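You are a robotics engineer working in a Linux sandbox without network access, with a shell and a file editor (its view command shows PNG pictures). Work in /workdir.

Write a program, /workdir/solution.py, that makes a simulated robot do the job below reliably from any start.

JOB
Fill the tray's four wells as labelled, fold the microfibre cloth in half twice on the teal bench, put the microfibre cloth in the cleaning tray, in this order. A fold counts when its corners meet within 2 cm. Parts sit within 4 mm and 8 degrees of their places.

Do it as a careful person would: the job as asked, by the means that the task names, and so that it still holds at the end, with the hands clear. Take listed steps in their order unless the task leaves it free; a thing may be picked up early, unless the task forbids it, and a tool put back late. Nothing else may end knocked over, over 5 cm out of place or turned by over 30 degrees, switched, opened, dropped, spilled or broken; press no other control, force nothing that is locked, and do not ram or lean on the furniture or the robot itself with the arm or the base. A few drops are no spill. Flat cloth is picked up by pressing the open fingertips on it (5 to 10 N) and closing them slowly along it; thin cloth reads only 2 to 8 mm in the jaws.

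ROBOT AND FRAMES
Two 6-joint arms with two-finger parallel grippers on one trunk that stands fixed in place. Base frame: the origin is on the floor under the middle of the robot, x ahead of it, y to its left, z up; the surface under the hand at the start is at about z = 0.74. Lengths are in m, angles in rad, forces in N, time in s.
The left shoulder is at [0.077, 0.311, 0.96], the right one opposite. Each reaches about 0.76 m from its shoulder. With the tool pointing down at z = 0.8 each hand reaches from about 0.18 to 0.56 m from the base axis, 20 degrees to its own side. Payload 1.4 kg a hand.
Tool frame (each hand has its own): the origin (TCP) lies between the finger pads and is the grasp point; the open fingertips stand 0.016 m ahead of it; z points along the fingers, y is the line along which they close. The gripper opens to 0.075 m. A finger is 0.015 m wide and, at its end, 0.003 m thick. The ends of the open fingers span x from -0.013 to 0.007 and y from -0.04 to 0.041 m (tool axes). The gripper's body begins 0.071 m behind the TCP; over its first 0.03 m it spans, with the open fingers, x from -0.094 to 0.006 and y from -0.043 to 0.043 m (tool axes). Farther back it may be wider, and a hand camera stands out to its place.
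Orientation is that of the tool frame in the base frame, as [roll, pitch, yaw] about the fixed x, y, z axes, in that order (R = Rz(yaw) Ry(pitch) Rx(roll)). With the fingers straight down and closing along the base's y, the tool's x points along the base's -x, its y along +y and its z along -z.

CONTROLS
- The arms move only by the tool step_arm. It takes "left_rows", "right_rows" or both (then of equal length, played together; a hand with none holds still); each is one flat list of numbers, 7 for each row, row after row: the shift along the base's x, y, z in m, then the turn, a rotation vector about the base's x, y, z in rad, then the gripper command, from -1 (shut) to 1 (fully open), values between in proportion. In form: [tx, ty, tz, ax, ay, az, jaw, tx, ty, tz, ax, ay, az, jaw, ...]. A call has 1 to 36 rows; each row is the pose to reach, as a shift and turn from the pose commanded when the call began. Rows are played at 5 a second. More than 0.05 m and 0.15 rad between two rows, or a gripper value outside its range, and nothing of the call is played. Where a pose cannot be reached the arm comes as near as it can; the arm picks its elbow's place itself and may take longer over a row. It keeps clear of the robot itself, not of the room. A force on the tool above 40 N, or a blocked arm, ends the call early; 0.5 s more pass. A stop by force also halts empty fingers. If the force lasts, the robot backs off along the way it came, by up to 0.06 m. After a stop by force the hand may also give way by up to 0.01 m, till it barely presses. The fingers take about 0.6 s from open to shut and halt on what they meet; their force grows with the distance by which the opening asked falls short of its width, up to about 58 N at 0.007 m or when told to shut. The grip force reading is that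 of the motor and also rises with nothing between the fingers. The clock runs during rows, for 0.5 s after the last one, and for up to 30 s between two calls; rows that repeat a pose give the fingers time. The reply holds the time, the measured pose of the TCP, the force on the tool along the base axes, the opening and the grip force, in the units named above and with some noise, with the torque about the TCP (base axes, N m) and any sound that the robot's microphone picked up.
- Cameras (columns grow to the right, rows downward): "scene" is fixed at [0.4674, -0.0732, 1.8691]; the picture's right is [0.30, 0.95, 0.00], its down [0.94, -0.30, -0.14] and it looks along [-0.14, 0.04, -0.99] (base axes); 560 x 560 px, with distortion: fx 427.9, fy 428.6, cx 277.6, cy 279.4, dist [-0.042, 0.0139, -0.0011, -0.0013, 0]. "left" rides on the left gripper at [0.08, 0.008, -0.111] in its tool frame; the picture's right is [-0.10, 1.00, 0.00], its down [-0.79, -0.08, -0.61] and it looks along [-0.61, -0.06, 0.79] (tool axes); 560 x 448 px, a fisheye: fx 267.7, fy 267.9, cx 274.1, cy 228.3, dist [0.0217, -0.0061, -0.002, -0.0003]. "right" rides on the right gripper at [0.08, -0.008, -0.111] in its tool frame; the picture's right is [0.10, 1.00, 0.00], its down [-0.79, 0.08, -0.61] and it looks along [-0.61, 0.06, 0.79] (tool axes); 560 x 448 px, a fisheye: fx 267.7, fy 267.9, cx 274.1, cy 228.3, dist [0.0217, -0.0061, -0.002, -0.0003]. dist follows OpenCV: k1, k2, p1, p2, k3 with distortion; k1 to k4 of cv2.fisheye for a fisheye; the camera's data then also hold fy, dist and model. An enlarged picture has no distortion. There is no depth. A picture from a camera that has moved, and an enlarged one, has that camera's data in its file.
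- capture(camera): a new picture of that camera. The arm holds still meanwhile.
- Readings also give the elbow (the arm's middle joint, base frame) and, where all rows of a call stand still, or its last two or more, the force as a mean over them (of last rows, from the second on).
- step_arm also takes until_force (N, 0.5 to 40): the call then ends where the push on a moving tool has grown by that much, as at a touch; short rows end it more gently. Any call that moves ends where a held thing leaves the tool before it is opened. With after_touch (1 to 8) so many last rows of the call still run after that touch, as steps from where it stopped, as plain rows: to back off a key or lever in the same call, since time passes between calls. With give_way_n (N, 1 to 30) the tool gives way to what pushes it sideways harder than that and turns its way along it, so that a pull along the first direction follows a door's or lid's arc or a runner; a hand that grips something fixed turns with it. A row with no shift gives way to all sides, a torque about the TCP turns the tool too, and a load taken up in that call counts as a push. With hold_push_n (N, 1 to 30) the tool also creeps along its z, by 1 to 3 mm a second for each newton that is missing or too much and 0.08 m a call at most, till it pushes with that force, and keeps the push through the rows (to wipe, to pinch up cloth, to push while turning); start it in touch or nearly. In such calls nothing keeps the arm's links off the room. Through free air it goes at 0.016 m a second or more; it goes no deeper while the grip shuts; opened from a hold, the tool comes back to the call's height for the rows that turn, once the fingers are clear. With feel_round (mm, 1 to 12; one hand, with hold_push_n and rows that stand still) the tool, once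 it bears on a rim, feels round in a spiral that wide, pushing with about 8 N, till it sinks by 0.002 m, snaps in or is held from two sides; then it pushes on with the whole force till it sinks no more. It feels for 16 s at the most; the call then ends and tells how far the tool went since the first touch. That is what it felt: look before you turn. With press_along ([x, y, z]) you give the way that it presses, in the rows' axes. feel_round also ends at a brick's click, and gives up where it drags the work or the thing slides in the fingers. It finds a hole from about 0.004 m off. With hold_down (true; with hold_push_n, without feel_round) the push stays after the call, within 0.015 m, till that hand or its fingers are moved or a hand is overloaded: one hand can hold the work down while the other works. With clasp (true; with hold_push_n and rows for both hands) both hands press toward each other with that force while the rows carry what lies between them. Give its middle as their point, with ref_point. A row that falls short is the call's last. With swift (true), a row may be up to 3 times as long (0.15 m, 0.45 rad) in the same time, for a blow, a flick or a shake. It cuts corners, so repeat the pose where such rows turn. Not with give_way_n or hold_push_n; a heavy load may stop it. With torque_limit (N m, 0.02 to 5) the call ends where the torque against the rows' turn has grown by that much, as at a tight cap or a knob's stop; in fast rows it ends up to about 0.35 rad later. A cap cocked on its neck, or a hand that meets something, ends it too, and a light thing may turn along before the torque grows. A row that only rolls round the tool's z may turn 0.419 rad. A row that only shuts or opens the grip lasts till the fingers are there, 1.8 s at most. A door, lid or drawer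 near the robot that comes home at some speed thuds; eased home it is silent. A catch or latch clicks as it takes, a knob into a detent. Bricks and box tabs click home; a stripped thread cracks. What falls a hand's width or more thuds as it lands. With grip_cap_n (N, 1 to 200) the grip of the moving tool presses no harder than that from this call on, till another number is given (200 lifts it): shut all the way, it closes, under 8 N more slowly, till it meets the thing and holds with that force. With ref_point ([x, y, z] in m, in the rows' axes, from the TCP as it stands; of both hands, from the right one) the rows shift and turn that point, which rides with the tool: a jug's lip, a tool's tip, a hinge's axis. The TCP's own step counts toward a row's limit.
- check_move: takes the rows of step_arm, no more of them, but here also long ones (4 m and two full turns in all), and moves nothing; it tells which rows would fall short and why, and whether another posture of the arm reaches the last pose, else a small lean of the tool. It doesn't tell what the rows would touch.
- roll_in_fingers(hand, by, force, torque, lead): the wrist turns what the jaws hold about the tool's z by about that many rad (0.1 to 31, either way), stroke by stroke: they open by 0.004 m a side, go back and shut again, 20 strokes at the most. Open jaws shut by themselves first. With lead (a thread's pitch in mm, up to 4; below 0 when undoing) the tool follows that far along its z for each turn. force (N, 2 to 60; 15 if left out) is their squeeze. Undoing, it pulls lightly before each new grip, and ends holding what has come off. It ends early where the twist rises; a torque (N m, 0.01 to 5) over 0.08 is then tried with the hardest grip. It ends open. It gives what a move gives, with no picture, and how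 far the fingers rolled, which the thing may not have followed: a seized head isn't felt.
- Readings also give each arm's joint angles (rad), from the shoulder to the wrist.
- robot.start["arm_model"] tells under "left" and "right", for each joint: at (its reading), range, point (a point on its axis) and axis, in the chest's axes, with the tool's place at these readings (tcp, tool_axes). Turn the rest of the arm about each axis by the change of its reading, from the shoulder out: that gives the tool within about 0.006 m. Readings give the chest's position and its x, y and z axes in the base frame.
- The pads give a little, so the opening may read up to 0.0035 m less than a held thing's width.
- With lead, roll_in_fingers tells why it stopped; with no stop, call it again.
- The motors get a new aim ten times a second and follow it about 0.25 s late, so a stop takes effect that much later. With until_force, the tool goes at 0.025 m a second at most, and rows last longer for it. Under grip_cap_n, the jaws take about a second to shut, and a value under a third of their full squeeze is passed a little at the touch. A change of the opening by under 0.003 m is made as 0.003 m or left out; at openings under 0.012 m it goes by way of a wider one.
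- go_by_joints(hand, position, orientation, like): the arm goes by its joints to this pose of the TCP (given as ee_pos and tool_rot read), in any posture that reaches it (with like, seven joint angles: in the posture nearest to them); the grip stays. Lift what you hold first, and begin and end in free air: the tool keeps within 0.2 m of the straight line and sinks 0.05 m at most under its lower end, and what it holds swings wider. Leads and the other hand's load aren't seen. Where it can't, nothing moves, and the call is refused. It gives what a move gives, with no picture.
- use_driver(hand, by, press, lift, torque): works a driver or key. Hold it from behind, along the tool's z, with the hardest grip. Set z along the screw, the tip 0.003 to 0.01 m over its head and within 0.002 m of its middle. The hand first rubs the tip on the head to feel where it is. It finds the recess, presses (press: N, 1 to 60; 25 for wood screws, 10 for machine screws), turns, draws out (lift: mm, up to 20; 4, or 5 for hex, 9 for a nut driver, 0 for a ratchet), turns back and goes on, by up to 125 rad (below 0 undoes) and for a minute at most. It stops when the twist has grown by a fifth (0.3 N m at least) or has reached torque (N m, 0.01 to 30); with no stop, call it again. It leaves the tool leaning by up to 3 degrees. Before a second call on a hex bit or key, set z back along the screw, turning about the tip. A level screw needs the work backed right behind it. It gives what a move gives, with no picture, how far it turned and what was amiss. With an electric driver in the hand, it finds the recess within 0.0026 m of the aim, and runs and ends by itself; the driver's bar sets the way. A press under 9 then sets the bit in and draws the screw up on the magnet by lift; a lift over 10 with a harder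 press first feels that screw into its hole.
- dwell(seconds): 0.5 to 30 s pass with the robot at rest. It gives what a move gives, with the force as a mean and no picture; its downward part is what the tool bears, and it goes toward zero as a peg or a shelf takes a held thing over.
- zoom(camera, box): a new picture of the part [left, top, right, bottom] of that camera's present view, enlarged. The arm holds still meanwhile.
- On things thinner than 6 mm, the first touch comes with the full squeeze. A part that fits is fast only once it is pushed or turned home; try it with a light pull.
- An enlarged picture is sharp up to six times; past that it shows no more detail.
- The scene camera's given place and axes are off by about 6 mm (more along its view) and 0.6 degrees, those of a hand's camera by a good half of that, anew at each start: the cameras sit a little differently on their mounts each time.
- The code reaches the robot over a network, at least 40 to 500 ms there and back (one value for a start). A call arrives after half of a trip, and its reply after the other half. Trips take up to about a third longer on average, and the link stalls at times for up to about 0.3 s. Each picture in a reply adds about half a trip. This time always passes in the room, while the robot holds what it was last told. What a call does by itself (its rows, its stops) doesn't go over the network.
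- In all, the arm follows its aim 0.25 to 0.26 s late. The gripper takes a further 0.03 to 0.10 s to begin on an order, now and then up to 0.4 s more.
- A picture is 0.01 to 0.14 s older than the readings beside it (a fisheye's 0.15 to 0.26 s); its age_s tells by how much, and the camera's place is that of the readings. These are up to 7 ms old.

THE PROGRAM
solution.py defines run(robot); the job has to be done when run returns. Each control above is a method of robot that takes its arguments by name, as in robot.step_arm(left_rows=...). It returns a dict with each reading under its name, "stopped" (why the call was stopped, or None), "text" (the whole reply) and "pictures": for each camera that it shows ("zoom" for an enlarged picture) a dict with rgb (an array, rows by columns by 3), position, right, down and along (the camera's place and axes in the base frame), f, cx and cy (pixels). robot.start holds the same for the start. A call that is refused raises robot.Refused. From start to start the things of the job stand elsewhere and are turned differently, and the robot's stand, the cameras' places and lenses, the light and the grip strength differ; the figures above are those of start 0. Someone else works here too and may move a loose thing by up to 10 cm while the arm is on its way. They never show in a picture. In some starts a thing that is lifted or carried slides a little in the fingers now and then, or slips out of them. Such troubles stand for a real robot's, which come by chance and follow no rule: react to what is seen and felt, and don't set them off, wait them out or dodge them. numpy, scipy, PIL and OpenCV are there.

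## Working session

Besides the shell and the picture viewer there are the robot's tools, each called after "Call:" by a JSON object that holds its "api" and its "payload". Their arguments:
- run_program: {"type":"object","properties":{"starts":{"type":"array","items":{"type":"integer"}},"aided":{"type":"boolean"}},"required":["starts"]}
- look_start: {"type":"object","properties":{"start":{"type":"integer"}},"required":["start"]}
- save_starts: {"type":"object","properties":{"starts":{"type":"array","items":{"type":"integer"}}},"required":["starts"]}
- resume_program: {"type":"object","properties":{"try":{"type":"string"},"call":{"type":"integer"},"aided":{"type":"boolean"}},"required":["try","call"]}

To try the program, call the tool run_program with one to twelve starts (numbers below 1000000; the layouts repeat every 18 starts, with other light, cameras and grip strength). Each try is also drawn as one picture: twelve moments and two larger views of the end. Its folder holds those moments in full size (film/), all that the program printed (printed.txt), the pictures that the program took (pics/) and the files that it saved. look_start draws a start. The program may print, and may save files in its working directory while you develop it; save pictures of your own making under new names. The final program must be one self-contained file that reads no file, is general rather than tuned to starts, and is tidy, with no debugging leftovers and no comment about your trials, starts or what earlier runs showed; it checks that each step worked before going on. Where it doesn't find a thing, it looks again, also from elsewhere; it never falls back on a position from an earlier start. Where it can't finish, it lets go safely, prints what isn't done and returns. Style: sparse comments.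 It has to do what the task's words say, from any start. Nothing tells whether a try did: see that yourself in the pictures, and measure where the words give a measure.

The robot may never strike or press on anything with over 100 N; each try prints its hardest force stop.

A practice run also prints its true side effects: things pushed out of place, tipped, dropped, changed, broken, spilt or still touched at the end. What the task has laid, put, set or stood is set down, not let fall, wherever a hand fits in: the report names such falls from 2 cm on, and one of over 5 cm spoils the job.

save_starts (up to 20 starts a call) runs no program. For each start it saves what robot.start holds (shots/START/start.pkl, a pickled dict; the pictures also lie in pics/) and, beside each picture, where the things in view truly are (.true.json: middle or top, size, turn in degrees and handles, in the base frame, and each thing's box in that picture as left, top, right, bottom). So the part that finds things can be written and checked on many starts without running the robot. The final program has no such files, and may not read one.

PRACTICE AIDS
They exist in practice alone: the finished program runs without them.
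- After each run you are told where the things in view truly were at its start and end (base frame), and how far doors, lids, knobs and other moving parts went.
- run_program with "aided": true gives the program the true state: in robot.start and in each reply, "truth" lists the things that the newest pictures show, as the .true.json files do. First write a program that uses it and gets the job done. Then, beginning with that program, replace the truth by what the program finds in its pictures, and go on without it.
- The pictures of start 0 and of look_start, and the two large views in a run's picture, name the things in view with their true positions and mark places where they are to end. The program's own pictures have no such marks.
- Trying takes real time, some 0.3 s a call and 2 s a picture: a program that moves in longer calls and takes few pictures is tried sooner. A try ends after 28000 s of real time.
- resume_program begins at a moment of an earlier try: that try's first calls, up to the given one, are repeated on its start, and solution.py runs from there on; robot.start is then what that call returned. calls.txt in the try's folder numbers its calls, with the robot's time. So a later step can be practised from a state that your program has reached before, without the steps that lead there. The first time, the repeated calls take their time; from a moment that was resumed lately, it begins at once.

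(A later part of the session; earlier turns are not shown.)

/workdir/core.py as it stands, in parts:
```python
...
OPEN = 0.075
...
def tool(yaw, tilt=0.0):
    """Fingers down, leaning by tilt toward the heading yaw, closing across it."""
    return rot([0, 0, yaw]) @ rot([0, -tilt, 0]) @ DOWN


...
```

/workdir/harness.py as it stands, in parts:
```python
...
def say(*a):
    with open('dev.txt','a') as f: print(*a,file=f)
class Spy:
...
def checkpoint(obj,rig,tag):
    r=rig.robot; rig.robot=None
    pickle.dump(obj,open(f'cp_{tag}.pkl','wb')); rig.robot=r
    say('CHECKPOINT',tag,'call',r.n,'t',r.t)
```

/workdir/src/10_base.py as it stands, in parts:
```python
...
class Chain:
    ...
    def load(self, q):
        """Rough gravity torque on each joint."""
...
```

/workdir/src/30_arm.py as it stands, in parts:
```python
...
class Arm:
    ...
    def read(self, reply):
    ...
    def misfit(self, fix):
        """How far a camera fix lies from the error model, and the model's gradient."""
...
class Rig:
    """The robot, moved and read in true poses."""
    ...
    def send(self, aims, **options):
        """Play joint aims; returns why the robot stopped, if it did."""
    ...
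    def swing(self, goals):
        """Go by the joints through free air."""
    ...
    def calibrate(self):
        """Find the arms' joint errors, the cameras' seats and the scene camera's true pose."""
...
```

```bash
cd /workdir && cat src/30_arm.py && cat harness.py && cat solution.py && cat build.sh
```

```text
# ---------------------------------------------------------------- arms

# An arm's errors: joint offsets, sag under load and backlash, then the camera's seat.
ERROR_MEAN = np.r_[np.zeros(6), 0, 0.001, 0, 0.008, 0.008, 0, -0.003, -0.0015, -0.0005, -0.001, -0.003, -0.002,
                   np.zeros(6)]
ERROR_SPREAD = np.r_[0.005, 0.012, 0.015, 0.05, 0.05, 0.05, 1e-5, 0.0007, 0.001, 0.003, 0.006, 0.003,
                     np.full(6, 0.001), np.full(3, 0.0006), np.full(3, 0.005)]
SCENE_SPREAD = np.array([0.006, 0.006, 0.012, 0.01, 0.01, 0.01])
WOBBLE = np.diag(np.repeat([0.0006, 0.0025], 3) ** 2)
FRICTION = np.array([0.008, 0.024, 0.021, 0.021, 0.019, 0.015])
FINGER_APEX = np.array([0.003, 0.0395, 0.0160])


class Arm:
    def __init__(self, name, start):
        self.name, self.side = name, 1 if name == 'left' else -1
        self.chain = Chain(start['arm_model'][name], np.array(start['chest position']))
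        self.shoulder = self.chain.points[0]
        self.errors, self.fixes = ERROR_MEAN.copy(), []
        self.read(start)
        self.aim, self.jaw = self.q.copy(), self.opening
        self.way, self.droop = np.zeros(6), np.zeros(6)
        self.plain = View(start['pictures'][name])
        p, R = self.chain.pose(self.q)
        self.mount = R.T @ (self.plain.p - p), R.T @ self.plain.R

    def read(self, reply):
        p = np.array(reply[self.name + '_ee_pos'])
        R = Rotation.from_euler('xyz', reply[self.name + '_tool_rot']).as_matrix()
        q = np.array(reply[self.name + '_joint angles'])[JOINTS]
        exact, miss = self.chain.solve(p, R, q)
        self.q = exact if miss < 1e-3 and np.abs(exact - q).max() < 0.01 else q
        self.opening = reply[self.name + '_opening']
        self.grip = reply[self.name + '_grasp_force']
        self.force = np.array(reply[self.name + '_ft_force'])

    def terms(self, q=None):
        q = self.q if q is None else q
        return np.array([np.ones(6), self.chain.load(q), np.tanh((self.aim - self.q - self.droop) / 0.005)])

    def pose(self):
        """The tool's true pose."""
        return self.chain.pose(self.q + (self.terms() * self.errors[:18].reshape(3, 6)).sum(0))

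    def state(self):
        return (*self.pose(), self.jaw)

    def camera(self, p, R):
        return p + R @ (self.mount[0] + self.errors[18:21]), R @ rot(self.errors[21:]) @ self.mount[1]

    def view_from(self, p, R):
        self.plain.p, self.plain.R = self.camera(p, R)
        return self.plain

    def joints(self, p, R, near=None):
        """Readings at which the tool truly has this pose, or None."""
        if near is None:
            swing = self.side * -bearing(p - self.shoulder)
            roll = wrap(yaw_tilt(R)[0] - bearing(p - self.shoulder))
            near = np.array([swing, 0.8, 1.2, 1.0, 1.57, self.side * roll])
        q, miss = self.chain.solve(p, R, near + self.errors[:6])
        q = q - self.errors[:6] - self.errors[6:12] * self.chain.load(q)
        room = np.minimum(q - self.chain.limits[:, 0], self.chain.limits[:, 1] - q)
        return q if miss < 5e-4 and room.min() > 0.02 and q[2] > 0.38 else None

    def misfit(self, fix):
        """How far a camera fix lies from the error model, and the model's gradient."""
        p, R, points, axes = self.chain.frames(fix['q'] + (fix['terms'] * self.errors[:18].reshape(3, 6)).sum(0))
        cp, cR = self.camera(p, R)
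        turn = fix['pose'][1] @ cR.T
        miss = np.r_[fix['pose'][0] + turn @ (p - cp) - p, rotvec(turn)]
        J = np.vstack([np.cross(axes, p - points).T, axes.T])
        seat = np.block([[R, skew(cp - p) @ R], [np.zeros((3, 3)), R]])
        return miss, np.hstack([J * term for term in fix['terms']] + [seat])

    def aims(self, path):
        """Joint aims for a path: each joint is led by its friction."""
        q, way, out = self.q, np.clip((self.aim - self.q - self.droop) / FRICTION, -1, 1), []
        for p, R, jaw in path:
            target = self.joints(p, R, q)
            if target is None:
                raise OutOfReach(f'the {self.name} hand cannot reach {np.round(p, 2)}')
            step = target - q
            way = np.where(np.abs(step) > 0.0015, np.sign(step), way)
            aim = target + self.droop + way * (FRICTION - self.errors[12:18])
            out.append((np.clip(aim, self.chain.limits[:, 0] + 0.002, self.chain.limits[:, 1] - 0.002), jaw))
            q = target
        return out


def finger_shift(view, mount):
    """Shift and roll of the camera's seat that put the open fingertips where they are seen."""
    p, R = mount
    centre = FINGER_APEX * [1, 0, 1]
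    across = np.array([0.0, 1.0, 0.0])
    sight = unit((centre - p) * [1, 0, 1])
    back = np.cross(across, sight)
    back *= -np.sign(back[2])
    view.p, view.R = p, R
    span, found = np.arange(-0.012, 0.012, 0.0001), []
    grey = cv2.GaussianBlur(view.rgb.astype(np.float32).mean(2), (0, 0), 0.6)
    for side in (-1, 1):
        grid = centre + (side * FINGER_APEX[1] + span)[None, :, None] * across + span[:, None, None] * back
        patch = sample(grey, view.project(grid))
        dark, light = np.percentile(patch[-30:], 10), np.median(patch[:120])
        labels = ndimage.label(patch < (dark + light) / 2)[0]
        finger = labels == np.bincount(labels[-1], minlength=2)[1:].argmax() + 1
        rows = np.nonzero(finger.sum(1) >= 10)[0]
        if light < 1.5 * dark + 8 or len(rows) < 50 or rows[0] < 30:
            return None
        y, x = np.nonzero(finger[rows[0]:rows[0] + 30])
        if not 700 < len(x) < 1500:
            return None
        found.append([side * FINGER_APEX[1] + span[0] + 0.0001 * x.mean(), span[0] + 0.0001 * (rows[0] + y.mean())])
    (y0, h0), (y1, h1) = found
    scale = 2 * FINGER_APEX[1] / (y1 - y0)
    seen = centre + (y0 + y1) / 2 * across + ((h0 + h1) / 2 - 0.0017) * back
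    roll = rot(np.cross(unit((y1 - y0) * across + (h1 - h0) * back), across))
    return np.r_[centre - scale * roll @ (seen - p) - p, rotvec(roll)]


class Rig:
    """The robot, moved and read in true poses."""

    def __init__(self, robot):
        self.robot = robot
        self.left, self.right = self.arms = [Arm(name, robot.start) for name in ('left', 'right')]
        self.scene = View(robot.start['pictures']['scene'])
        self.map = SpeckMap(self.scene)
        self.calibrated = False

    def send(self, aims, **options):
        """Play joint aims; returns why the robot stopped, if it did."""
        count = max(len(a) for a in aims.values())
        steps = [{arm: (arm.aim, arm.jaw) for arm in aims}]
        for i in range(count):
            last, goal = steps[-1], {arm: a[min(i, len(a) - 1)] for arm, a in aims.items()}
            parts = 1
            for arm in aims:
                (p0, R0), (p1, R1) = arm.chain.pose(last[arm][0]), arm.chain.pose(goal[arm][0])
                parts = max(parts, int(norm(p1 - p0) / 0.044) + 1, int(norm(rotvec(R1 @ R0.T)) / 0.135) + 1)
            steps += [{arm: (last[arm][0] + (goal[arm][0] - last[arm][0]) * k / parts, goal[arm][1]) for arm in aims}
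                      for k in range(1, parts + 1)]
        for chunk in np.array_split(np.array(steps[1:]), -(-(len(steps) - 1) // 36)):
            rows = {}
            for arm in aims:
                p0, R0 = arm.chain.pose(arm.aim)
                poses = [(*arm.chain.pose(step[arm][0]), step[arm][1]) for step in chunk]
                rows[arm.name + '_rows'] = [float(v) for p, R, jaw in poses for v in
                                            (*(p - p0), *rotvec(R @ R0.T), np.clip(2 * jaw / OPEN - 1, -1, 1))]
            reply = self.robot.step_arm(**rows, **options)
            stop = reply['stopped'] or ('out of reach' if 'out of reach' in reply['text'] else None)
            for arm in self.arms:
                before = arm.q
                arm.read(reply)
                if arm in aims:
                    self._track(arm, before, [step[arm] for step in chunk], stop, options)
                elif stop and 'measured one' in stop and f'{arm.name} hand' in stop:
                    arm.aim = arm.q.copy()
            if stop:
                return stop
        return None

    @staticmethod
    def _track(arm, before, steps, stop, options):
        """Keep account of the commanded joints and of how far the arm droops below them."""
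        start, (arm.aim, arm.jaw) = arm.aim, steps[-1]
        if stop and "row's line" in stop:
            here = arm.chain.pose(arm.q)[0]
            ends = [start] + [step[0] for step in steps]
            dense = [a + (b - a) * s for a, b in zip(ends, ends[1:]) for s in np.linspace(0, 1, 10)]
            arm.aim = min(dense, key=lambda q: norm(arm.chain.pose(q)[0] - here))
        elif stop:
            arm.aim = arm.q.copy()
        elif not options:
            lag = arm.aim - arm.q - arm.droop
            last_step = steps[-1][0] - ([start] + [s[0] for s in steps if np.any(s[0] != steps[-1][0])])[-1]
            led = (np.abs(arm.q - before) > 0.003) & (lag * last_step > 0) & (np.abs(lag) > 0.4 * FRICTION)
            arm.droop += np.where(led | (np.abs(lag) > FRICTION), 0.7 * (lag - np.sign(lag) * FRICTION), 0)
        if stop:
            arm.jaw = arm.opening if steps[-1][1] > arm.opening else max(steps[-1][1], 0.0)

    def play(self, paths, rest=1, **options):
        aims = {}
        for arm, path in paths.items():
            before = path[-2] if len(path) > 1 else arm.state()
            ease = [line(before, path[-1], 1, 1, 10)[i] for i in (5, 8, 9)]
            far = norm(path[-1][0] - before[0]) > 0.008 or norm(rotvec(path[-1][1] @ before[1].T)) > 0.03
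            aims[arm] = arm.aims(path[:-1] + ease if far else path)
        count = max(len(a) for a in aims.values()) + rest
        return self.send({arm: a + a[-1:] * (count - len(a)) for arm, a in aims.items()}, **options)

    def move(self, arm, p=None, R=None, jaw=None, step=0.025, **options):
        now = arm.state()
        goal = [a if b is None else b for a, b in zip(now, (p, R, jaw))]
        return self.play({arm: line(now, goal, step)}, **options)

    def settle(self, goals, within=0.001, tries=4):
        """Nudge hands onto their poses."""
        for _ in range(tries):
            off = {arm: goal for arm, goal in goals.items() if norm(arm.pose()[0] - goal[0]) > within
                   or norm(rotvec(goal[1] @ arm.pose()[1].T)) > 8 * within}
            if not off:
                return
            self.play({arm: [(*goal[:2], arm.jaw)] for arm, goal in off.items()})

    def swing(self, goals):
        """Go by the joints through free air."""
        aims = {}
        for arm, (p, R, jaw) in goals.items():
            q = arm.joints(p, R)
            if q is None:
                raise OutOfReach(f'the {arm.name} hand cannot reach {np.round(p, 2)}')
            q = q + arm.droop + np.sign(q - arm.q) * FRICTION
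            n = max(2, int(np.abs(q - arm.aim).max() / 0.085) + 2)
            shares = np.sin(np.linspace(0, np.pi / 2, n + 1)[1:]) * 0.5 + np.arange(1, n + 1) / n * 0.5
            aims[arm] = [(arm.aim + (q - arm.aim) * s, jaw) for s in (*shares, 1, 1)]
        return self.send(aims)

    def grip(self, jaws, rows=3, rest=2, **options):
        return self.send({arm: [(arm.aim, arm.jaw + (jaw - arm.jaw) * min(1, k / rows)) for k in range(1, rows + rest + 1)]
                          for arm, jaw in jaws.items()}, **options)

    def overhead(self, points=None):
        """The scene camera's picture, or the part of it round some points."""
        if points is None:
            view = View(self.robot.capture(camera='scene')['pictures']['scene'])
        else:
            view = View(self.robot.zoom(camera='scene', box=self.scene.box(points))['pictures']['zoom'])
        view.p, view.R = self.map.p, self.map.R
        return view

    def look(self, arm, points=None):
        """A hand camera's picture, whole (which also refines the arm's model) or round some points."""
        if points is None:
            view = View(self.robot.capture(camera=arm.name)['pictures'][arm.name])
        else:
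            box = arm.view_from(*arm.pose()).box(points)
            view = View(self.robot.zoom(camera=arm.name, box=box)['pictures']['zoom'])
        view.p, view.R = arm.camera(*arm.pose())
        if points is None:
            spread = (0.004, 0.015) if len(arm.fixes) > 2 else (0.01, 0.055)
            found = self.map.locate(view, arm.pose()[0], *spread)
            if found:
                arm.fixes.append(dict(q=arm.q, terms=arm.terms(), pose=found[0], C=found[1], follows=found[2],
                                      pivot=arm.pose()[0]))
                del arm.fixes[14:-30]
                self.fit([arm])
                view.p, view.R = arm.camera(*arm.pose())
        view.hand = (*arm.pose(), arm.opening)
        return view

    def fit(self, arms):
        """Fit the arms' errors to their fixes; until calibrated, the scene camera's pose too."""
        size = len(ERROR_MEAN)
        spread = np.r_[np.tile(ERROR_SPREAD, len(arms)), SCENE_SPREAD * (1e-4 if self.calibrated else 1)]
        scene = np.zeros(6)
        for _ in range(2 if self.calibrated else 4):
            H = np.diag(spread ** -2.0)
            g = -H @ np.concatenate([arm.errors - ERROR_MEAN for arm in arms] + [scene])
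            for i, arm in enumerate(arms):
                for fix in arm.fixes:
                    miss, J = arm.misfit(fix)
                    miss = miss + fix['follows'] @ scene
                    A = np.zeros((6, len(spread)))
                    A[:, i * size:(i + 1) * size], A[:, -6:] = J, -fix['follows']
                    W = np.linalg.inv(fix['C'] + WOBBLE)
                    if self.calibrated:
                        W /= max(1.0, miss @ W @ miss / 15)
                    H, g = H + A.T @ W @ A, g + A.T @ W @ miss
            step = np.linalg.solve(H, g)
            for i, arm in enumerate(arms):
                arm.errors = arm.errors + step[i * size:(i + 1) * size]
            scene = scene + step[-6:]
        return scene

    def park(self, *arms):
        self.rise(*arms)
        self.swing({arm: (np.array([0.13, 0.57 * arm.side, 1.0]), tool(1.2 * arm.side), arm.jaw) for arm in arms})

    def rise(self, *arms, height=0.93):
        """Lift hands straight up, drawing in and leaning out as far as the reach needs."""
        paths = {}
        for arm in arms:
            path = [arm.state()]
            while path[-1][0][2] < height - 0.005:
                p, R, jaw = path[-1]
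                out = unit(at(p - arm.shoulder, 0))
                ways = [(p + 0.02 * UP - pull * out, rot(lean * np.cross(out, UP)) @ R, jaw)
                        for pull, lean in ((0, 0), (0, 0.04), (0.01, 0.06), (0.025, 0.08), (-0.01, -0.06))]
                way = next((w for w in ways if arm.joints(w[0], w[1]) is not None), None)
                if way is None:
                    break
                path.append(way)
            if len(path) > 1:
                paths[arm] = path[1:]
        if paths:
            self.play(paths, rest=0)

    def survey(self):
        """Add the bench's specks within reach to the map."""
        self.scene = whole = self.overhead()
        bench = teal(whole.rgb)
        half = 0.21 * whole.f[0] / (whole.p[2] - BENCH)
        pixels = np.argwhere(bench)[::37, ::-1]
        places = whole.ground(pixels)
        pixels = pixels[(places[:, 0] < 0.9) & (np.abs(places[:, 1]) < 0.58)]
        total = len(pixels)
        while len(pixels) > 0.04 * total:
            centres = np.clip(pixels[::7], half, np.array(bench.shape[::-1]) - 1 - half)
            covered = np.abs(pixels[None] - centres[:, None]).max(2) < half - 2
            best = covered.sum(1).argmax()
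            if not covered[best].any():
                break
            box = [int(v) for v in np.r_[centres[best] - half, centres[best] + half]]
            self.map.add(View(self.robot.zoom(camera='scene', box=box)['pictures']['zoom']))
            pixels = pixels[~covered[best]]

    def calibrate(self):
        """Find the arms' joint errors, the cameras' seats and the scene camera's true pose."""
        self.park(*self.arms)
        self.survey()
        seats = {arm: [] for arm in self.arms}
        stations = [(0.40, 0.33, 0.93, -0.5, 0.25), (0.55, 0.27, 0.92, 0.1, 0.55), (0.47, 0.15, 0.91, 0.5, 0.35),
                    (0.44, 0.17, 0.90, -0.9, 0.15), (0.34, 0.19, 0.91, 0.0, 0.05), (0.50, 0.20, 0.90, -0.2, 0.35),
                    (0.48, 0.28, 0.91, -0.7, 0.35), (0.38, 0.22, 0.92, 0.3, 0.2)]
        for n, (x, y, z, yaw, tilt) in enumerate(stations):
            if n >= 5 and all(len(arm.fixes) >= 4 and len(seats[arm]) >= 2 for arm in self.arms):
                break
            self.swing({arm: (np.array([x, y * arm.side, z]), tool(yaw * arm.side, tilt), OPEN) for arm in self.arms})
            for arm in self.arms:
                self.look(arm)
                if len(seats[arm]) < 3:
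                    p, R = arm.pose()
                    seat = finger_shift(self.look(arm, p + np.array([[0, 0.052, TIP], [0, -0.052, TIP]]) @ R.T), arm.mount)
                    if seat is not None:
                        seats[arm].append(seat)
        for arm in self.arms:
            if len(arm.fixes) < 3:
                raise Trouble(f'the {arm.name} camera does not find the bench')
            if seats[arm]:
                seat = np.median(seats[arm], axis=0)
                arm.mount = arm.mount[0] + seat[:3], rot(seat[3:]) @ arm.mount[1]
            arm.seats = seats[arm]  #DEV
        scene = self.fit(self.arms)
        self.map.place(*moved(self.map.p, self.map.R, scene, self.map.p))
        self.scene.p, self.scene.R = self.map.p, self.map.R
        for arm in self.arms:
            for fix in arm.fixes:
                fix['pose'] = moved(*fix['pose'], fix['follows'] @ scene, fix['pivot'])
        self.calibrated = True


import pickle, numpy as np, time, traceback, os, glob
np.set_printoptions(precision=4,suppress=True,linewidth=200)
def say(*a):
    with open('dev.txt','a') as f: print(*a,file=f)
class Spy:
    def __init__(s,r): s.r=r; s.start=r.start; s.Refused=r.Refused; s.n=0; s.truth={}; s.t=0; s.keep(r.start)
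    def keep(s,x):
        for t in x.get('truth',[]) or []: s.truth[t['name']]=t
        s.t=x.get('t',s.t)
    def __getattr__(s,name):
        if name.startswith('__'): raise AttributeError(name)
        f=getattr(s.r,name)
        def g(**k):
            x=f(**k); s.n+=1; s.keep(x); s.last=x
            extra=[l for l in x['text'].split('\n') if not l.startswith(('t:','left_','right_','chest','left joints','right joints','taken','every row')) and 'times;' not in l]
            if extra: say(f'   [{s.n} {name} t={s.t}]',extra)
            return x
        return g
def checkpoint(obj,rig,tag):
    r=rig.robot; rig.robot=None
    pickle.dump(obj,open(f'cp_{tag}.pkl','wb')); rig.robot=r
    say('CHECKPOINT',tag,'call',r.n,'t',r.t)
import sys; sys.path.insert(0,'/workdir')
from core import *
from harness import *
def run(robot):
    rig=Rig(Spy(robot)); t0=time.process_time()
    rig.calibrate()
    say('cpu',time.process_time()-t0,'map',len(rig.map.xy))
    for a in rig.arms:
        say(a.name,'seats',*[np.round(s*1e3,2) for s in a.seats]); say(' err',np.round(a.errors*1e3,1))
        say(' mount',a.mount[0])
        for f in a.fixes: say('   miss',np.round(a.misfit(f)[0]*1e3,1))
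    checkpoint(rig,rig,'cal')
    # scene camera check against truth
    rig.park(*rig.arms)
    v=rig.overhead(); T=rig.robot.truth; C=np.array(T['microfibre cloth']['own_corners'])
    v=rig.overhead(C+(C-C.mean(0))*0.2); pickle.dump((v,C),open('cloth.pkl','wb'))
    rng=np.random.default_rng(0); a=rig.right
    rig.swing({a:(np.array([0.4,-0.2,0.92]),tool(0,0.2),OPEN)})
    for k in range(6):
        p=np.array([rng.uniform(0.35,0.5),rng.uniform(-0.3,-0.05),rng.uniform(0.82,0.88)]); R=tool(rng.uniform(-0.3,0.7),0.4)
        rig.move(a,p,R); e=[a.pose()[0]-p]
        for i in range(3):
            rig.settle({a:(p,R)},0.0005,1); e.append(a.pose()[0]-p)
        n=len(a.fixes); old=a.errors; rig.look(a); new=a.errors; a.errors=old
        say('goal',np.round(norm(np.array(e))*1e3,1),'droop',np.round(a.droop*1e3),'pred miss',np.round(a.misfit(a.fixes[-1])[0]*1e3,1) if len(a.fixes)>n else None); a.errors=new
#!/bin/bash
cd /workdir
cat src/[1-8]*.py > core.py
```

View /workdir/start0/pics/000_scene.png

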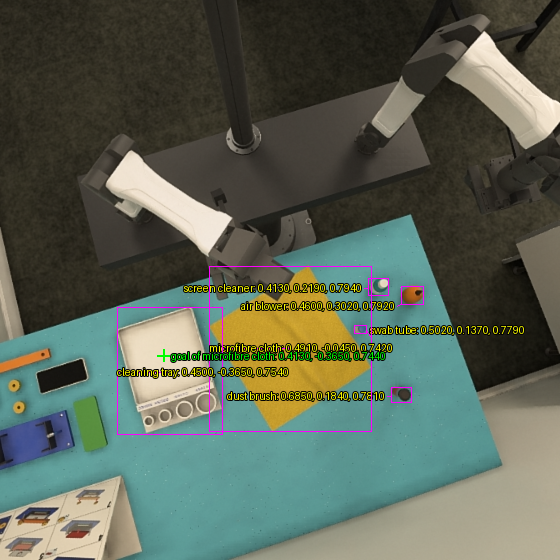

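```bash
cd /workdir && ls runs/ && ls runs/005_start5 runs/003_start14 && python3 -c "
import json
d=json.load(open('shots/0/pics/000_scene.true.json')) if __import__('os').path.exists('shots/0/pics/000_scene.true.json') else None
print(json.dumps(d)[:5000])
"; ls shots/0 shots/0/pics
```

```text
002_start0
003_start14
004_start14
004_start2
004_start3
005_start5
006_start1
006_start11
006_start12
006_start14
006_start17
006_start20
006_start4
006_start7
runs/003_start14:
calls.txt
film
film.png
log.pkl
pics
printed.txt
solution.py

runs/005_start5:
calls.txt
dev.txt
film
film.png
log.pkl
pics
printed.txt
solution.py
{"time_s": 0.0, "things": [{"name": "air blower", "centre": [0.46, 0.302, 0.792], "size": [0.044, 0.044, 0.104], "yaw": -76.0, "tilt": 0, "foot_top_z": [0.74, 0.844], "box": [401, 286, 423, 304]}, {"name": "screen cleaner", "centre": [0.413, 0.219, 0.794], "size": [0.035, 0.035, 0.108], "yaw": 173.0, "tilt": 0, "foot_top_z": [0.74, 0.848], "box": [368, 278, 388, 295]}, {"name": "dust brush", "centre": [0.685, 0.184, 0.781], "size": [0.029, 0.029, 0.083], "yaw": -142.0, "tilt": 0, "foot_top_z": [0.74, 0.823], "box": [391, 387, 411, 402]}, {"name": "swab tube", "centre": [0.502, 0.137, 0.779], "size": [0.019, 0.019, 0.078], "yaw": -75.0, "tilt": 0, "foot_top_z": [0.74, 0.818], "box": [354, 325, 366, 333]}, {"name": "microfibre cloth", "centre": [0.491, -0.045, 0.742], "corners": [[0.607, 0.14, 0.741], [0.299, 0.068, 0.741], [0.374, -0.235, 0.741], [0.683, -0.155, 0.741]], "top_z": 0.753, "own_corners": [[0.299, 0.068, 0.741], [0.374, -0.235, 0.741], [0.683, -0.155, 0.741], [0.607, 0.14, 0.741]], "lies_open": 0.99, "box": [209, 266, 371, 431]}, {"name": "teal bench", "top": [0.598, -0.375, 0.74], "size": [1.5, 0.68], "yaw": -90.0}, {"name": "tray", "top": [0.413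, -0.365, 0.744], "size": [0.199, 0.199], "yaw": -90.0}, {"name": "cleaning tray", "centre": [0.45, -0.365, 0.754], "size": [0.205, 0.278, 0.028], "yaw": -90.0, "tilt": 0, "foot_top_z": [0.74, 0.768], "box": [117, 307, 222, 434]}]}
shots/0:
pics
start.pkl

shots/0/pics:
000_left.json
000_left.png
000_left.true.json
000_right.json
000_right.png
000_right.true.json
000_scene.json
000_scene.png
000_scene.true.json
```

View /workdir/runs/003_start14/film.png

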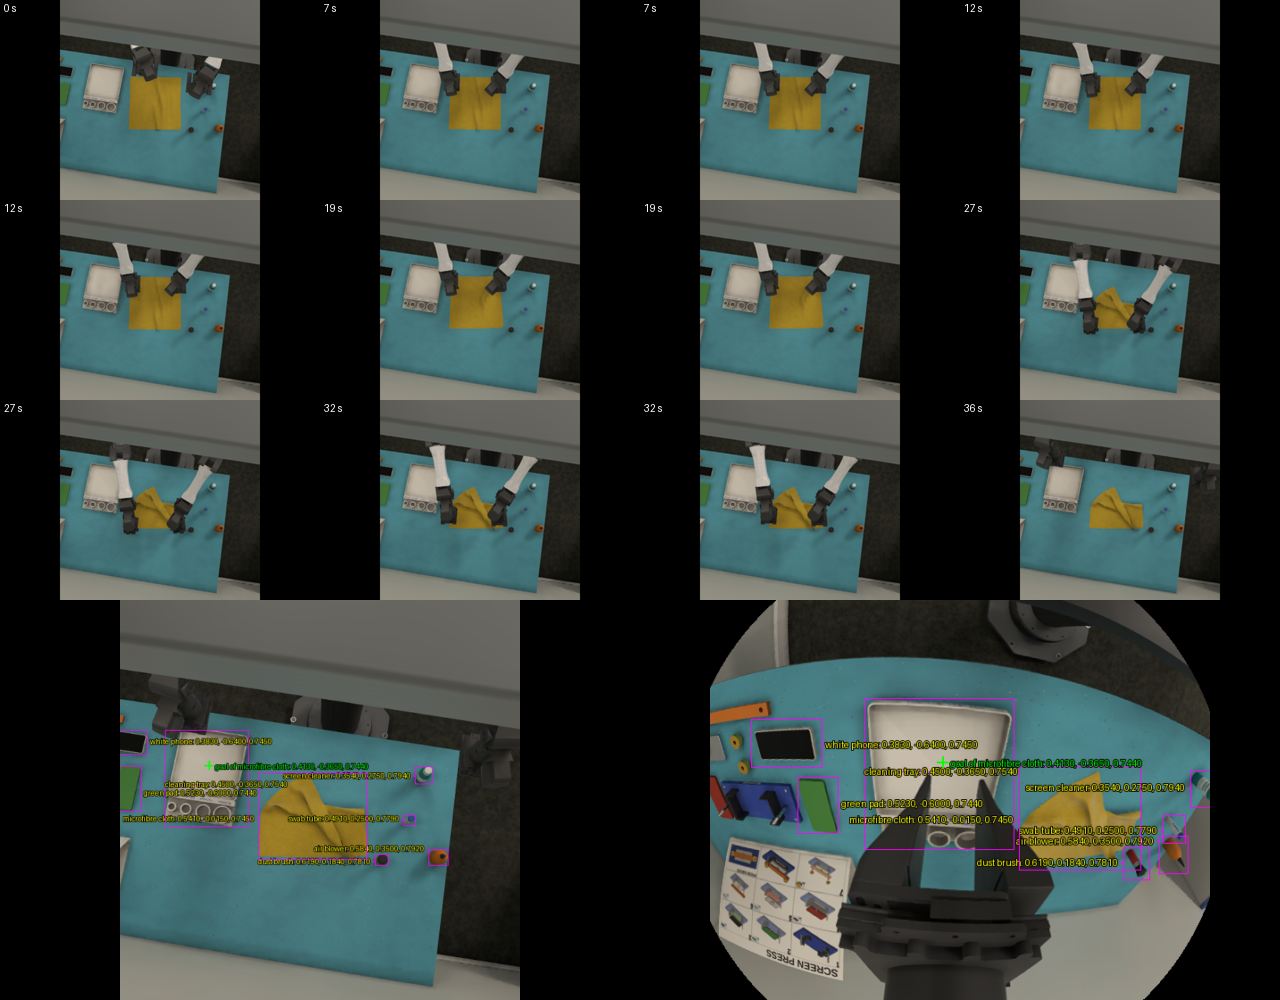

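```bash
cd /workdir && cat runs/003_start14/solution.py; cat runs/003_start14/calls.txt | cut -c1-200; ls runs/003_start14/pics | head -50; python3 - <<'E'
import json,numpy as np
for s in range(18):
    d={t['name']:t for t in json.load(open(f'shots/{s}/pics/000_scene.true.json'))['things']}
    c=d['microfibre cloth']; C=np.array(c['own_corners']); e=C[1]-C[0]
    print(s,'bench',d['teal bench']['top'][:2],'cloth',c['centre'][:2],'yaw %.0f'%np.degrees(np.arctan2(e[0],-e[1])),'tray',d['cleaning tray']['centre'][:2] if 'cleaning tray' in d else None,[d[k]['centre'][:2] if k in d else None for k in ('air blower','screen cleaner','dust brush','swab tube')])
E
```

```text
import sys; sys.path.insert(0,'/workdir')
from dev import *
def run(robot):
    b=Bot(robot); b.scene=robot.start['pictures']['scene']
    try: main(b,robot)
    finally: b.save()
def main(b,robot):
    C=np.array(thing(robot.start,'microfibre cloth')['own_corners'])
    nl,nr,fr,fl=C
    ex=(fl-nl+fr-nr);ex/=np.linalg.norm(ex); ey=np.cross([0,0,1],ex)
    yaw=np.arctan2(ex[1],ex[0]); up=np.array([0,0,1.])
    g={'left':nl+0.015*ex-0.025*ey,'right':nr+0.015*ex+0.025*ey}
    R=tool(yaw,0)
    b.go('above',**{h:dict(p=g[h]+0.15*up,R=R,j=0.035) for h in H})
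    b.go('above',hold=3,**{h:dict(p=g[h]+0.04*up,R=R,j=0.035) for h in H})
    for h in H: b.cap(h)
    for h in H:
        r=b.go('touch',kw=dict(until_force=5),**{h:dict(p=g[h]-0.01*up,v=0.005)})
        print(r['text'])
        b.rec('dwell',robot.dwell(seconds=0.5)); b.show('dw',[h])
        b.sync(h)
    for h in H: b.cap(h)
    r=b.go('pinch',hold=3,kw=dict(hold_push_n=7),**{h:dict(j=0,n=12) for h in H})
    print(r['text'])
    for h in H: b.cap(h); b.sync(h)
    b.go('lift',hold=2,**{h:dict(p=b.cmd[h][0]+0.05*up,v=0.01) for h in H})
    for h in H: b.cap(h)
    r=b.zoomat(C.mean(0),0.25); print(thing(r,'microfibre cloth'))
    t={'left':fl-0.015*ex-0.025*ey,'right':fr-0.015*ex+0.025*ey}
    P={}
    for h in H:
        P[h]=[]
        p0=b.cmd[h][0]
        for k in range(1,25):
            a=k/24
            p=p0+(t[h]+0.03*up-p0)*a+up*0.08*np.sin(np.pi*a)
            P[h].append((p,tool(yaw,np.radians(35)*min(1,a*1.2)),0))
    b.play({h:P[h][:12] for h in H},'arc1')
    for h in H: b.cap(h)
    r=b.zoomat(C.mean(0),0.25); print(thing(r,'microfibre cloth'))
    b.play({h:P[h][12:] for h in H},'arc2')
    for h in H: b.cap(h)
    r=b.zoomat(C.mean(0),0.25); print(thing(r,'microfibre cloth'))
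    b.go('open',hold=2,**{h:dict(j=0.03,n=4) for h in H})
    b.go('up',**{h:dict(p=b.cmd[h][0]+0.08*up-0.05*ex) for h in H})
    b.go('away',left=dict(p=[0.3,0.35,0.98],R=DOWN),right=dict(p=[0.3,-0.35,0.98],R=DOWN))
    r=b.zoomat(C.mean(0),0.25); print(thing(r,'microfibre cloth'))
1 1.5 s step_arm
2 3.6 s step_arm
3 3.8 s capture
4 4.0 s capture
5 6.9 s step_arm
6 8.1 s dwell
7 11.1 s step_arm
8 12.3 s dwell
9 12.5 s capture
10 12.8 s capture
11 16.0 s step_arm
12 16.2 s capture
13 16.5 s capture
14 18.9 s step_arm
15 19.1 s capture
16 19.5 s capture
17 19.8 s zoom
18 23.0 s step_arm
19 23.2 s capture
20 23.5 s capture
21 23.8 s zoom
22 27.1 s step_arm
23 27.2 s capture
24 27.5 s capture
25 27.9 s zoom
26 30.9 s step_arm
27 32.4 s step_arm
28 35.7 s step_arm
29 36.0 s zoom
000_left.json
000_left.png
000_right.json
000_right.png
000_scene.json
000_scene.png
003_left.json
003_left.png
004_right.json
004_right.png
011_left.json
011_left.png
012_right.json
012_right.png
014_left.json
014_left.png
015_right.json
015_right.png
018_left.json
018_left.png
019_right.json
019_right.png
020_zoom.json
020_zoom.png
022_left.json
022_left.png
023_right.json
023_right.png
024_zoom.json
024_zoom.png
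027_left.json
027_left.png
028_right.json
028_right.png
029_zoom.json
029_zoom.png
034_zoom.json
034_zoom.png
0 bench [0.598, -0.375] cloth [0.491, -0.045] yaw 14 tray [0.45, -0.365] [[0.46, 0.302], [0.413, 0.219], [0.685, 0.184], [0.502, 0.137]]
1 bench [0.598, -0.275] cloth [0.521, 0.056] yaw 9 tray [0.45, -0.265] [[0.397, 0.367], [0.509, 0.387], [0.598, 0.407], [0.481, 0.241]]
2 bench [0.498, -0.325] cloth [0.389, 0.001] yaw 9 tray [0.35, -0.315] [[0.344, 0.215], [0.293, 0.291], [0.243, 0.389], [0.242, 0.263]]
3 bench [0.648, -0.325] cloth [0.541, -0.017] yaw 10 tray [0.5, -0.315] [[0.483, 0.302], [0.521, 0.185], [0.583, 0.19], [0.464, 0.189]]
4 bench [0.498, -0.225] cloth [0.447, 0.114] yaw 0 tray [0.35, -0.215] [[0.396, 0.413], [0.246, 0.412], [0.322, 0.306], [0.263, 0.275]]
5 bench [0.598, -0.275] cloth [0.51, 0.041] yaw 12 tray [0.45, -0.265] [[0.613, 0.305], [0.427, 0.417], [0.452, 0.228], [0.479, 0.302]]
6 bench [0.648, -0.325] cloth [0.552, 0.0] yaw 7 tray [0.5, -0.315] [[0.38, 0.306], [0.459, 0.304], [0.71, 0.327], [0.42, 0.187]]
7 bench [0.598, -0.275] cloth [0.516, 0.047] yaw 8 tray [0.45, -0.265] [[0.564, 0.321], [0.615, 0.39], [0.346, 0.227], [0.361, 0.297]]
8 bench [0.498, -0.225] cloth [0.428, 0.105] yaw 9 tray [0.35, -0.215] [[0.382, 0.44], [0.41, 0.37], [0.308, 0.456], [0.241, 0.297]]
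9 bench [0.598, -0.275] cloth [0.496, 0.052] yaw 11 tray [0.45, -0.265] [[0.417, 0.229], [0.47, 0.336], [0.492, 0.4], [0.318, 0.214]]
10 bench [0.498, -0.275] cloth [0.441, 0.057] yaw 14 tray [0.35, -0.265] [[0.205, 0.399], [0.426, 0.351], [0.328, 0.337], [0.248, 0.232]]
11 bench [0.498, -0.225] cloth [0.398, 0.103] yaw 0 tray [0.35, -0.215] [[0.444, 0.444], [0.265, 0.491], [0.248, 0.429], [0.235, 0.329]]
12 bench [0.648, -0.325] cloth [0.565, 0.003] yaw 9 tray [0.5, -0.315] [[0.65, 0.352], [0.367, 0.382], [0.416, 0.292], [0.402, 0.221]]
13 bench [0.598, -0.275] cloth [0.448, 0.062] yaw 7 tray [0.45, -0.265] [[0.428, 0.336], [0.496, 0.273], [0.635, 0.372], [0.427, 0.242]]
14 bench [0.598, -0.375] cloth [0.489, -0.041] yaw 8 tray [0.45, -0.365] [[0.584, 0.35], [0.354, 0.275], [0.619, 0.184], [0.491, 0.25]]
15 bench [0.598, -0.375] cloth [0.502, -0.039] yaw 11 tray [0.45, -0.365] [[0.669, 0.266], [0.451, 0.274], [0.303, 0.259], [0.464, 0.15]]
16 bench [0.598, -0.275] cloth [0.442, 0.031] yaw 10 tray [0.45, -0.265] [[0.402, 0.338], [0.625, 0.379], [0.343, 0.364], [0.423, 0.247]]
17 bench [0.598, -0.275] cloth [0.494, 0.062] yaw -1 tray [0.45, -0.265] [[0.561, 0.263], [0.4, 0.379], [0.323, 0.4], [0.275, 0.219]]
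```

```bash
cd /workdir && python3 - <<'E'
s=open('src/30_arm.py').read()
s=s.replace("ERROR_SPREAD = np.r_[0.005, 0.012, 0.015, 0.05, 0.05, 0.05,","ERROR_SPREAD = np.r_[0.012, 0.022, 0.025, 0.065, 0.06, 0.06,")
s=s.replace("FINGER_APEX = np.array([0.003, 0.0395, 0.0160])","FINGER_APEX = np.array([0.0058, 0.0395, 0.0160])")
s=s.replace("tool(1.2 * arm.side), arm.jaw)","tool(1.2 * arm.side, 0.3), arm.jaw)")
s=s.replace("else (0.01, 0.055)","else (0.012, 0.065)")
open('src/30_arm.py','w').write(s)
E
./build.sh
cat > solution.py <<'E'
import sys; sys.path.insert(0,'/workdir')
from core import *
from harness import *
def run(robot):
    rig=Rig(Spy(robot)); t0=time.process_time()
    rig.calibrate()
    for a in rig.arms:
        say(a.name,'seats',*[np.round(s*1e3,2) for s in a.seats]); say(' err',np.round(a.errors*1e3,1))
        for f in a.fixes: say('   miss',np.round(a.misfit(f)[0]*1e3,1))
    checkpoint(rig,rig,'cal')
    a=rig.right
    rig.swing({a:(np.array([0.52,-0.25,0.85]),tool(0.1,0.4),OPEN)})
    log=[]
    def step(d,rows=2):
        a0=a.aim.copy(); rig.send({a:[(a0+d,a.jaw)]*rows}); log.append((a.aim.copy(),a.q.copy()))
        say(np.round(d*1e3,1),'q',np.round((a.q-q0)*1e3,1),'lag',np.round((a.aim-a.q)*1e3,1))
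    q0=a.q.copy()
    for sgn in (1,-1):
        step(sgn*0.06*np.ones(6)*[0.5,1,1,1,1,1],3)
        for k in range(6): step(sgn*0.001*np.ones(6))
        for k in range(6): step(sgn*0.002*np.ones(6))
        for k in range(4): step(sgn*0.004*np.ones(6))
        for k in range(2): step(sgn*0.008*np.ones(6))
        step(0*np.ones(6),10)
    for k in range(16): step(0.004*np.ones(6))
E

```

```text
(no output)
```

Call:
{"api": "run_program", "payload": {"starts": [14], "aided": true}}

```text
start 14: the program ran to its end; ended at 105 s after 88 calls; force stops 0; side effects: none; picture: runs/007_start14/film.png
truly, at the start (base frame, m): air blower middle [0.584, 0.35, 0.792], turned -96.0 degrees; screen cleaner middle [0.354, 0.275, 0.794], turned -32.0 degrees; dust brush middle [0.619, 0.184, 0.781], turned 59.0 degrees; swab tube middle [0.491, 0.25, 0.779], turned -61.0 degrees; microfibre cloth middle [0.489, -0.041, 0.742], its own corners [[0.31, 0.091, 0.741], [0.353, -0.218, 0.741], [0.668, -0.17, 0.741], [0.623, 0.131, 0.741]], 99% lying open; teal bench top [0.598, -0.375, 0.74], turned -90.0 degrees; tray top [0.413, -0.365, 0.744], turned -90.0 degrees; cleaning tray middle [0.45, -0.365, 0.754], turned -90.0 degrees
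truly, at the end (base frame, m): air blower middle [0.584, 0.35, 0.792], turned -96.0 degrees; screen cleaner middle [0.354, 0.275, 0.794], turned -32.0 degrees; dust brush middle [0.619, 0.184, 0.781], turned 59.0 degrees; swab tube middle [0.491, 0.25, 0.779], turned -61.0 degrees; microfibre cloth middle [0.489, -0.041, 0.742], its own corners [[0.31, 0.091, 0.741], [0.353, -0.218, 0.741], [0.668, -0.17, 0.741], [0.623, 0.131, 0.741]], 99% lying open; teal bench top [0.598, -0.375, 0.74], turned -90.0 degrees; tray top [0.413, -0.365, 0.744], turned -90.0 degrees; cleaning tray middle [0.45, -0.365, 0.754], turned -90.0 degrees; green pad middle [0.523, -0.6, 0.744], turned 0.0 degrees; white phone middle [0.383, -0.64, 0.745], turned -90.0 degrees
```

```bash
cd /workdir && cat runs/007_start14/dev.txt
```

```text
left seats [ 4.41 -1.09  2.63 -2.7   0.    4.64] [ 4.47 -1.1   2.54 -2.76  0.    4.75] [ 4.45 -1.09  2.57 -2.66  0.    4.57]
 err [ -4.4 -15.6  10.8  13.9 -13.9  32.    0.    0.9   0.    8.3   7.8   0.   -3.1  -1.8  -0.3  -0.8  -3.   -1.1  -0.1   0.2  -0.   -0.4   0.4  -2.4]
   miss [ 0.3  0.1  0.3 -0.4  0.4 -0.7]
   miss [-0.1 -0.1  0.4 -1.   0.8  0.7]
   miss [-0.2  0.1 -0.5  0.6 -1.3  0.9]
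   miss [-0.2 -0.  -0.1  1.  -0.9 -2.3]
   miss [ 0.3  0.4 -0.1 -0.8  0.8  1.1]
right seats [ 2.26  0.24  0.32 -1.13  0.    1.91] [ 2.12  0.26  0.16  0.2   0.   -0.33] [ 2.11  0.25  0.17  0.15  0.   -0.26]
 err [-10.9 -11.4   9.9  25.2 -27.1 -21.2   0.    0.9  -0.4   5.3   8.1  -0.   -2.7  -2.1  -0.   -0.3  -3.3  -1.8  -0.   -0.1   0.2  -0.1   0.3   0.4]
   miss [-0.4 -0.   0.3  3.3 -0.9 -1. ]
   miss [ 0.2 -0.5  0.8  4.1 -1.1  1.5]
   miss [-0.1 -0.7 -0.9  1.6  0.4  1.8]
   miss [ 0.3  0.  -0.2 -5.   0.4  2.2]
   miss [-0.4  0.5  0.2 -3.8 -2.2 -1.4]
CHECKPOINT cal call 31 t 33.1
[30. 60. 60. 60. 60. 60.] q [13.1 62.8 28.4 14.6 19.7 29. ] lag [ 9.2 23.2  5.  24.8 20.1 15.8]
[1. 1. 1. 1. 1. 1.] q [13.7 63.8 29.6 15.5 20.4 31.6] lag [ 9.5 23.1  4.8 24.9 20.4 14.2]
[1. 1. 1. 1. 1. 1.] q [14.6 64.3 29.9 16.8 20.9 30.6] lag [ 9.6 23.7  5.5 24.6 20.9 16.2]
[1. 1. 1. 1. 1. 1.] q [16.3 64.  32.7 16.5 23.3 32.2] lag [ 9.  24.9  3.7 26.  19.5 15.6]
[1. 1. 1. 1. 1. 1.] q [19.5 64.6 31.8 18.9 25.3 32.5] lag [ 6.7 25.3  5.6 24.5 18.6 16.3]
[1. 1. 1. 1. 1. 1.] q [18.1 64.7 38.7 19.8 23.2 34.2] lag [ 9.2 26.2 -0.3 24.6 21.6 15.7]
[1. 1. 1. 1. 1. 1.] q [19.  68.1 37.7 24.7 25.  35.3] lag [ 9.2 23.8  1.7 20.7 20.8 15.6]
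[2. 2. 2. 2. 2. 2.] q [21.8 66.5 41.3 22.8 27.2 36. ] lag [ 8.5 27.4  0.1 24.6 20.6 16.8]
[2. 2. 2. 2. 2. 2.] q [22.4 67.2 40.8 24.8 29.3 36.6] lag [ 9.8 28.8  2.6 24.6 20.6 18.2]
[2. 2. 2. 2. 2. 2.] q [24.9 75.2 37.6 29.  29.5 36.4] lag [ 9.3 22.7  7.8 22.4 22.3 20.5]
[2. 2. 2. 2. 2. 2.] q [26.1 74.  42.9 28.3 32.2 39.5] lag [10.2 25.9  4.5 25.2 21.6 19.3]
[2. 2. 2. 2. 2. 2.] q [29.6 77.1 43.4 32.2 35.6 43.1] lag [ 8.6 24.8  6.  23.3 20.2 17.8]
[2. 2. 2. 2. 2. 2.] q [29.5 79.2 42.8 34.5 35.  42.1] lag [10.7 24.7  8.6 22.9 22.8 20.8]
[4. 4. 4. 4. 4. 4.] q [35.3 83.1 47.4 36.7 38.1 48.9] lag [ 8.9 24.8  8.  24.8 23.8 18. ]
[4. 4. 4. 4. 4. 4.] q [38.3 85.7 54.2 39.9 41.6 54.9] lag [10.  26.2  5.2 25.6 24.3 15.9]
[4. 4. 4. 4. 4. 4.] q [43.8 94.9 55.5 51.2 49.8 56. ] lag [ 8.5 21.   7.9 18.2 20.1 18.8]
[4. 4. 4. 4. 4. 4.] q [46.8 96.7 64.8 52.5 51.3 59.2] lag [ 9.4 23.2  2.6 20.9 22.5 19.6]
[8. 8. 8. 8. 8. 8.] q [ 56.2 105.9  66.6  61.6  60.5  73.8] lag [ 8.1 22.   8.8 19.8 21.3 13. ]
[8. 8. 8. 8. 8. 8.] q [ 62.1 109.4  70.   65.8  68.7  76. ] lag [10.1 26.5 13.4 23.6 21.1 18.8]
[0. 0. 0. 0. 0. 0.] q [ 62.5 110.2  70.4  66.7  68.6  76.4] lag [ 9.8 25.7 13.  22.8 21.2 18.4]
[-30. -60. -60. -60. -60. -60.] q [ 52.9 105.8  42.8  50.8  51.3  49.2] lag [-10.6 -29.8 -19.4 -21.3 -21.5 -14.4]
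[-1. -1. -1. -1. -1. -1.] q [ 50.5 105.   37.   49.9  49.1  45.8] lag [ -9.2 -30.1 -14.6 -21.5 -20.2 -11.9]
[-1. -1. -1. -1. -1. -1.] q [ 50.8 105.   35.3  50.8  49.5  47. ] lag [-10.6 -31.1 -13.9 -23.3 -21.7 -14.2]
[-1. -1. -1. -1. -1. -1.] q [ 49.  105.1  33.6  52.2  47.5  47.2] lag [ -9.8 -32.2 -13.2 -25.7 -20.7 -15.4]
[-1. -1. -1. -1. -1. -1.] q [ 48.3 104.4  30.5  50.   47.8  46.4] lag [-10.1 -32.4 -11.1 -24.5 -22.  -15.6]
[-1. -1. -1. -1. -1. -1.] q [ 48.  103.2  31.   47.6  47.   46.1] lag [-10.8 -32.3 -12.6 -23.1 -22.2 -16.2]
[-1. -1. -1. -1. -1. -1.] q [ 46.5 103.8  28.6  49.4  47.1  46.5] lag [-10.3 -33.9 -11.2 -25.9 -23.3 -17.7]
[-2. -2. -2. -2. -2. -2.] q [ 43.3 103.7  26.7  48.4  41.   37.6] lag [ -9.1 -35.8 -11.3 -27.  -19.2 -10.7]
[-2. -2. -2. -2. -2. -2.] q [ 42.6 102.2  26.   42.6  39.9  38.6] lag [-10.3 -36.2 -12.6 -23.1 -20.1 -13.8]
[-2. -2. -2. -2. -2. -2.] q [ 40.6 101.1  23.1  40.5  39.3  38.5] lag [-10.4 -37.2 -11.7 -23.  -21.5 -15.7]
[-2. -2. -2. -2. -2. -2.] q [37.9 94.1 24.1 32.3 36.4 38.4] lag [ -9.6 -32.1 -14.7 -16.8 -20.6 -17.6]
[-2. -2. -2. -2. -2. -2.] q [36.1 95.1 21.4 34.  36.5 38.7] lag [ -9.9 -35.2 -14.  -20.5 -22.7 -19.9]
[-2. -2. -2. -2. -2. -2.] q [32.1 93.9 20.3 35.4 29.5 31.9] lag [ -7.8 -36.  -14.9 -24.  -17.7 -15.1]
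[-4. -4. -4. -4. -4. -4.] q [27.3 90.9 15.4 27.6 23.5 25.1] lag [ -7.1 -37.  -14.  -20.2 -15.7 -12.3]
[-4. -4. -4. -4. -4. -4.] q [26.4 89.  12.3 25.6 23.7 24.1] lag [-10.2 -39.1 -14.9 -22.2 -19.9 -15.3]
[-4. -4. -4. -4. -4. -4.] q [21.2 81.1  8.8 22.3 15.2 17. ] lag [ -9.  -35.1 -15.4 -22.9 -15.4 -12.2]
[-4. -4. -4. -4. -4. -4.] q [20.6 77.8  8.3 18.  15.4 16.3] lag [-12.4 -35.9 -18.9 -22.6 -19.6 -15.5]
[-8. -8. -8. -8. -8. -8.] q [ 7.6 72.2 -7.1 13.4  6.6  7.4] lag [ -7.4 -38.2 -11.5 -26.  -18.7 -14.5]
[-8. -8. -8. -8. -8. -8.] q [ 2.8 62.2 -5.   0.9  2.2 -1.1] lag [-10.6 -36.3 -21.6 -21.5 -22.3 -14. ]
[0. 0. 0. 0. 0. 0.] q [ 2.  62.  -7.5  2.5  1.9 -1.9] lag [ -9.8 -36.1 -19.1 -23.1 -22.1 -13.3]
[4. 4. 4. 4. 4. 4.] q [ 2.9 61.3 -6.3 -1.9  3.1  0.7] lag [ -6.6 -31.3 -16.3 -14.7 -19.3 -11.9]
[4. 4. 4. 4. 4. 4.] q [ 3.3 61.4 -6.4 -1.8  3.3  1.1] lag [ -3.1 -27.4 -12.2 -10.8 -15.4  -8.3]
[4. 4. 4. 4. 4. 4.] q [ 4.8 61.8 -7.7 -1.   3.1  0.6] lag [ -0.5 -23.9  -6.9  -7.5 -11.2  -3.8]
[4. 4. 4. 4. 4. 4.] q [ 6.1 61.7 -7.5 -1.1  3.2  0.9] lag [  2.2 -19.8  -3.1  -3.5  -7.3  -0.1]
[4. 4. 4. 4. 4. 4.] q [ 8.8 61.8 -7.7 -0.9  5.4  1.5] lag [  3.5 -15.9   1.1   0.4  -5.6   3.3]
[4. 4. 4. 4. 4. 4.] q [ 9.2 62.9 -9.5  1.8  5.1  1. ] lag [  7.1 -13.    6.9   1.6  -1.3   7.8]
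[4. 4. 4. 4. 4. 4.] q [13.  62.6 -8.   0.7  5.4  1.7] lag [ 7.3 -8.6  9.4  6.7  2.4 11.1]
[4. 4. 4. 4. 4. 4.] q [14.5 62.8 -3.4  1.   5.8  3.2] lag [ 9.8 -4.9  8.8 10.5  6.  13.6]
[4. 4. 4. 4. 4. 4.] q [18.6 62.1 -1.9  0.2  5.3  7. ] lag [ 9.7 -0.2 11.3 15.3 10.5 13.8]
[4. 4. 4. 4. 4. 4.] q [25.2 63.   2.   0.5  6.4 10.5] lag [ 7.1  2.9 11.4 19.  13.4 14.3]
[4. 4. 4. 4. 4. 4.] q [26.5 62.2  4.7  0.6  6.1  9.9] lag [ 9.8  7.7 12.7 22.9 17.8 19. ]
[4. 4. 4. 4. 4. 4.] q [31.2 64.1  8.4  4.2  6.1 19.1] lag [ 9.1  9.9 13.  23.2 21.8 13.7]
[4. 4. 4. 4. 4. 4.] q [33.7 64.8 19.4  6.7  9.8 18. ] lag [10.6 13.1  6.  24.8 22.  18.8]
[4. 4. 4. 4. 4. 4.] q [39.1 65.  19.6 13.5 13.2 20.4] lag [ 9.2 16.9  9.8 21.9 22.6 20.5]
[4. 4. 4. 4. 4. 4.] q [42.6 64.  21.9 18.  20.1 29.5] lag [ 9.6 22.  11.5 21.4 19.8 15.3]
[4. 4. 4. 4. 4. 4.] q [47.9 64.9 32.1 19.1 21.7 31. ] lag [ 8.3 25.1  5.3 24.3 22.1 17.8]
```

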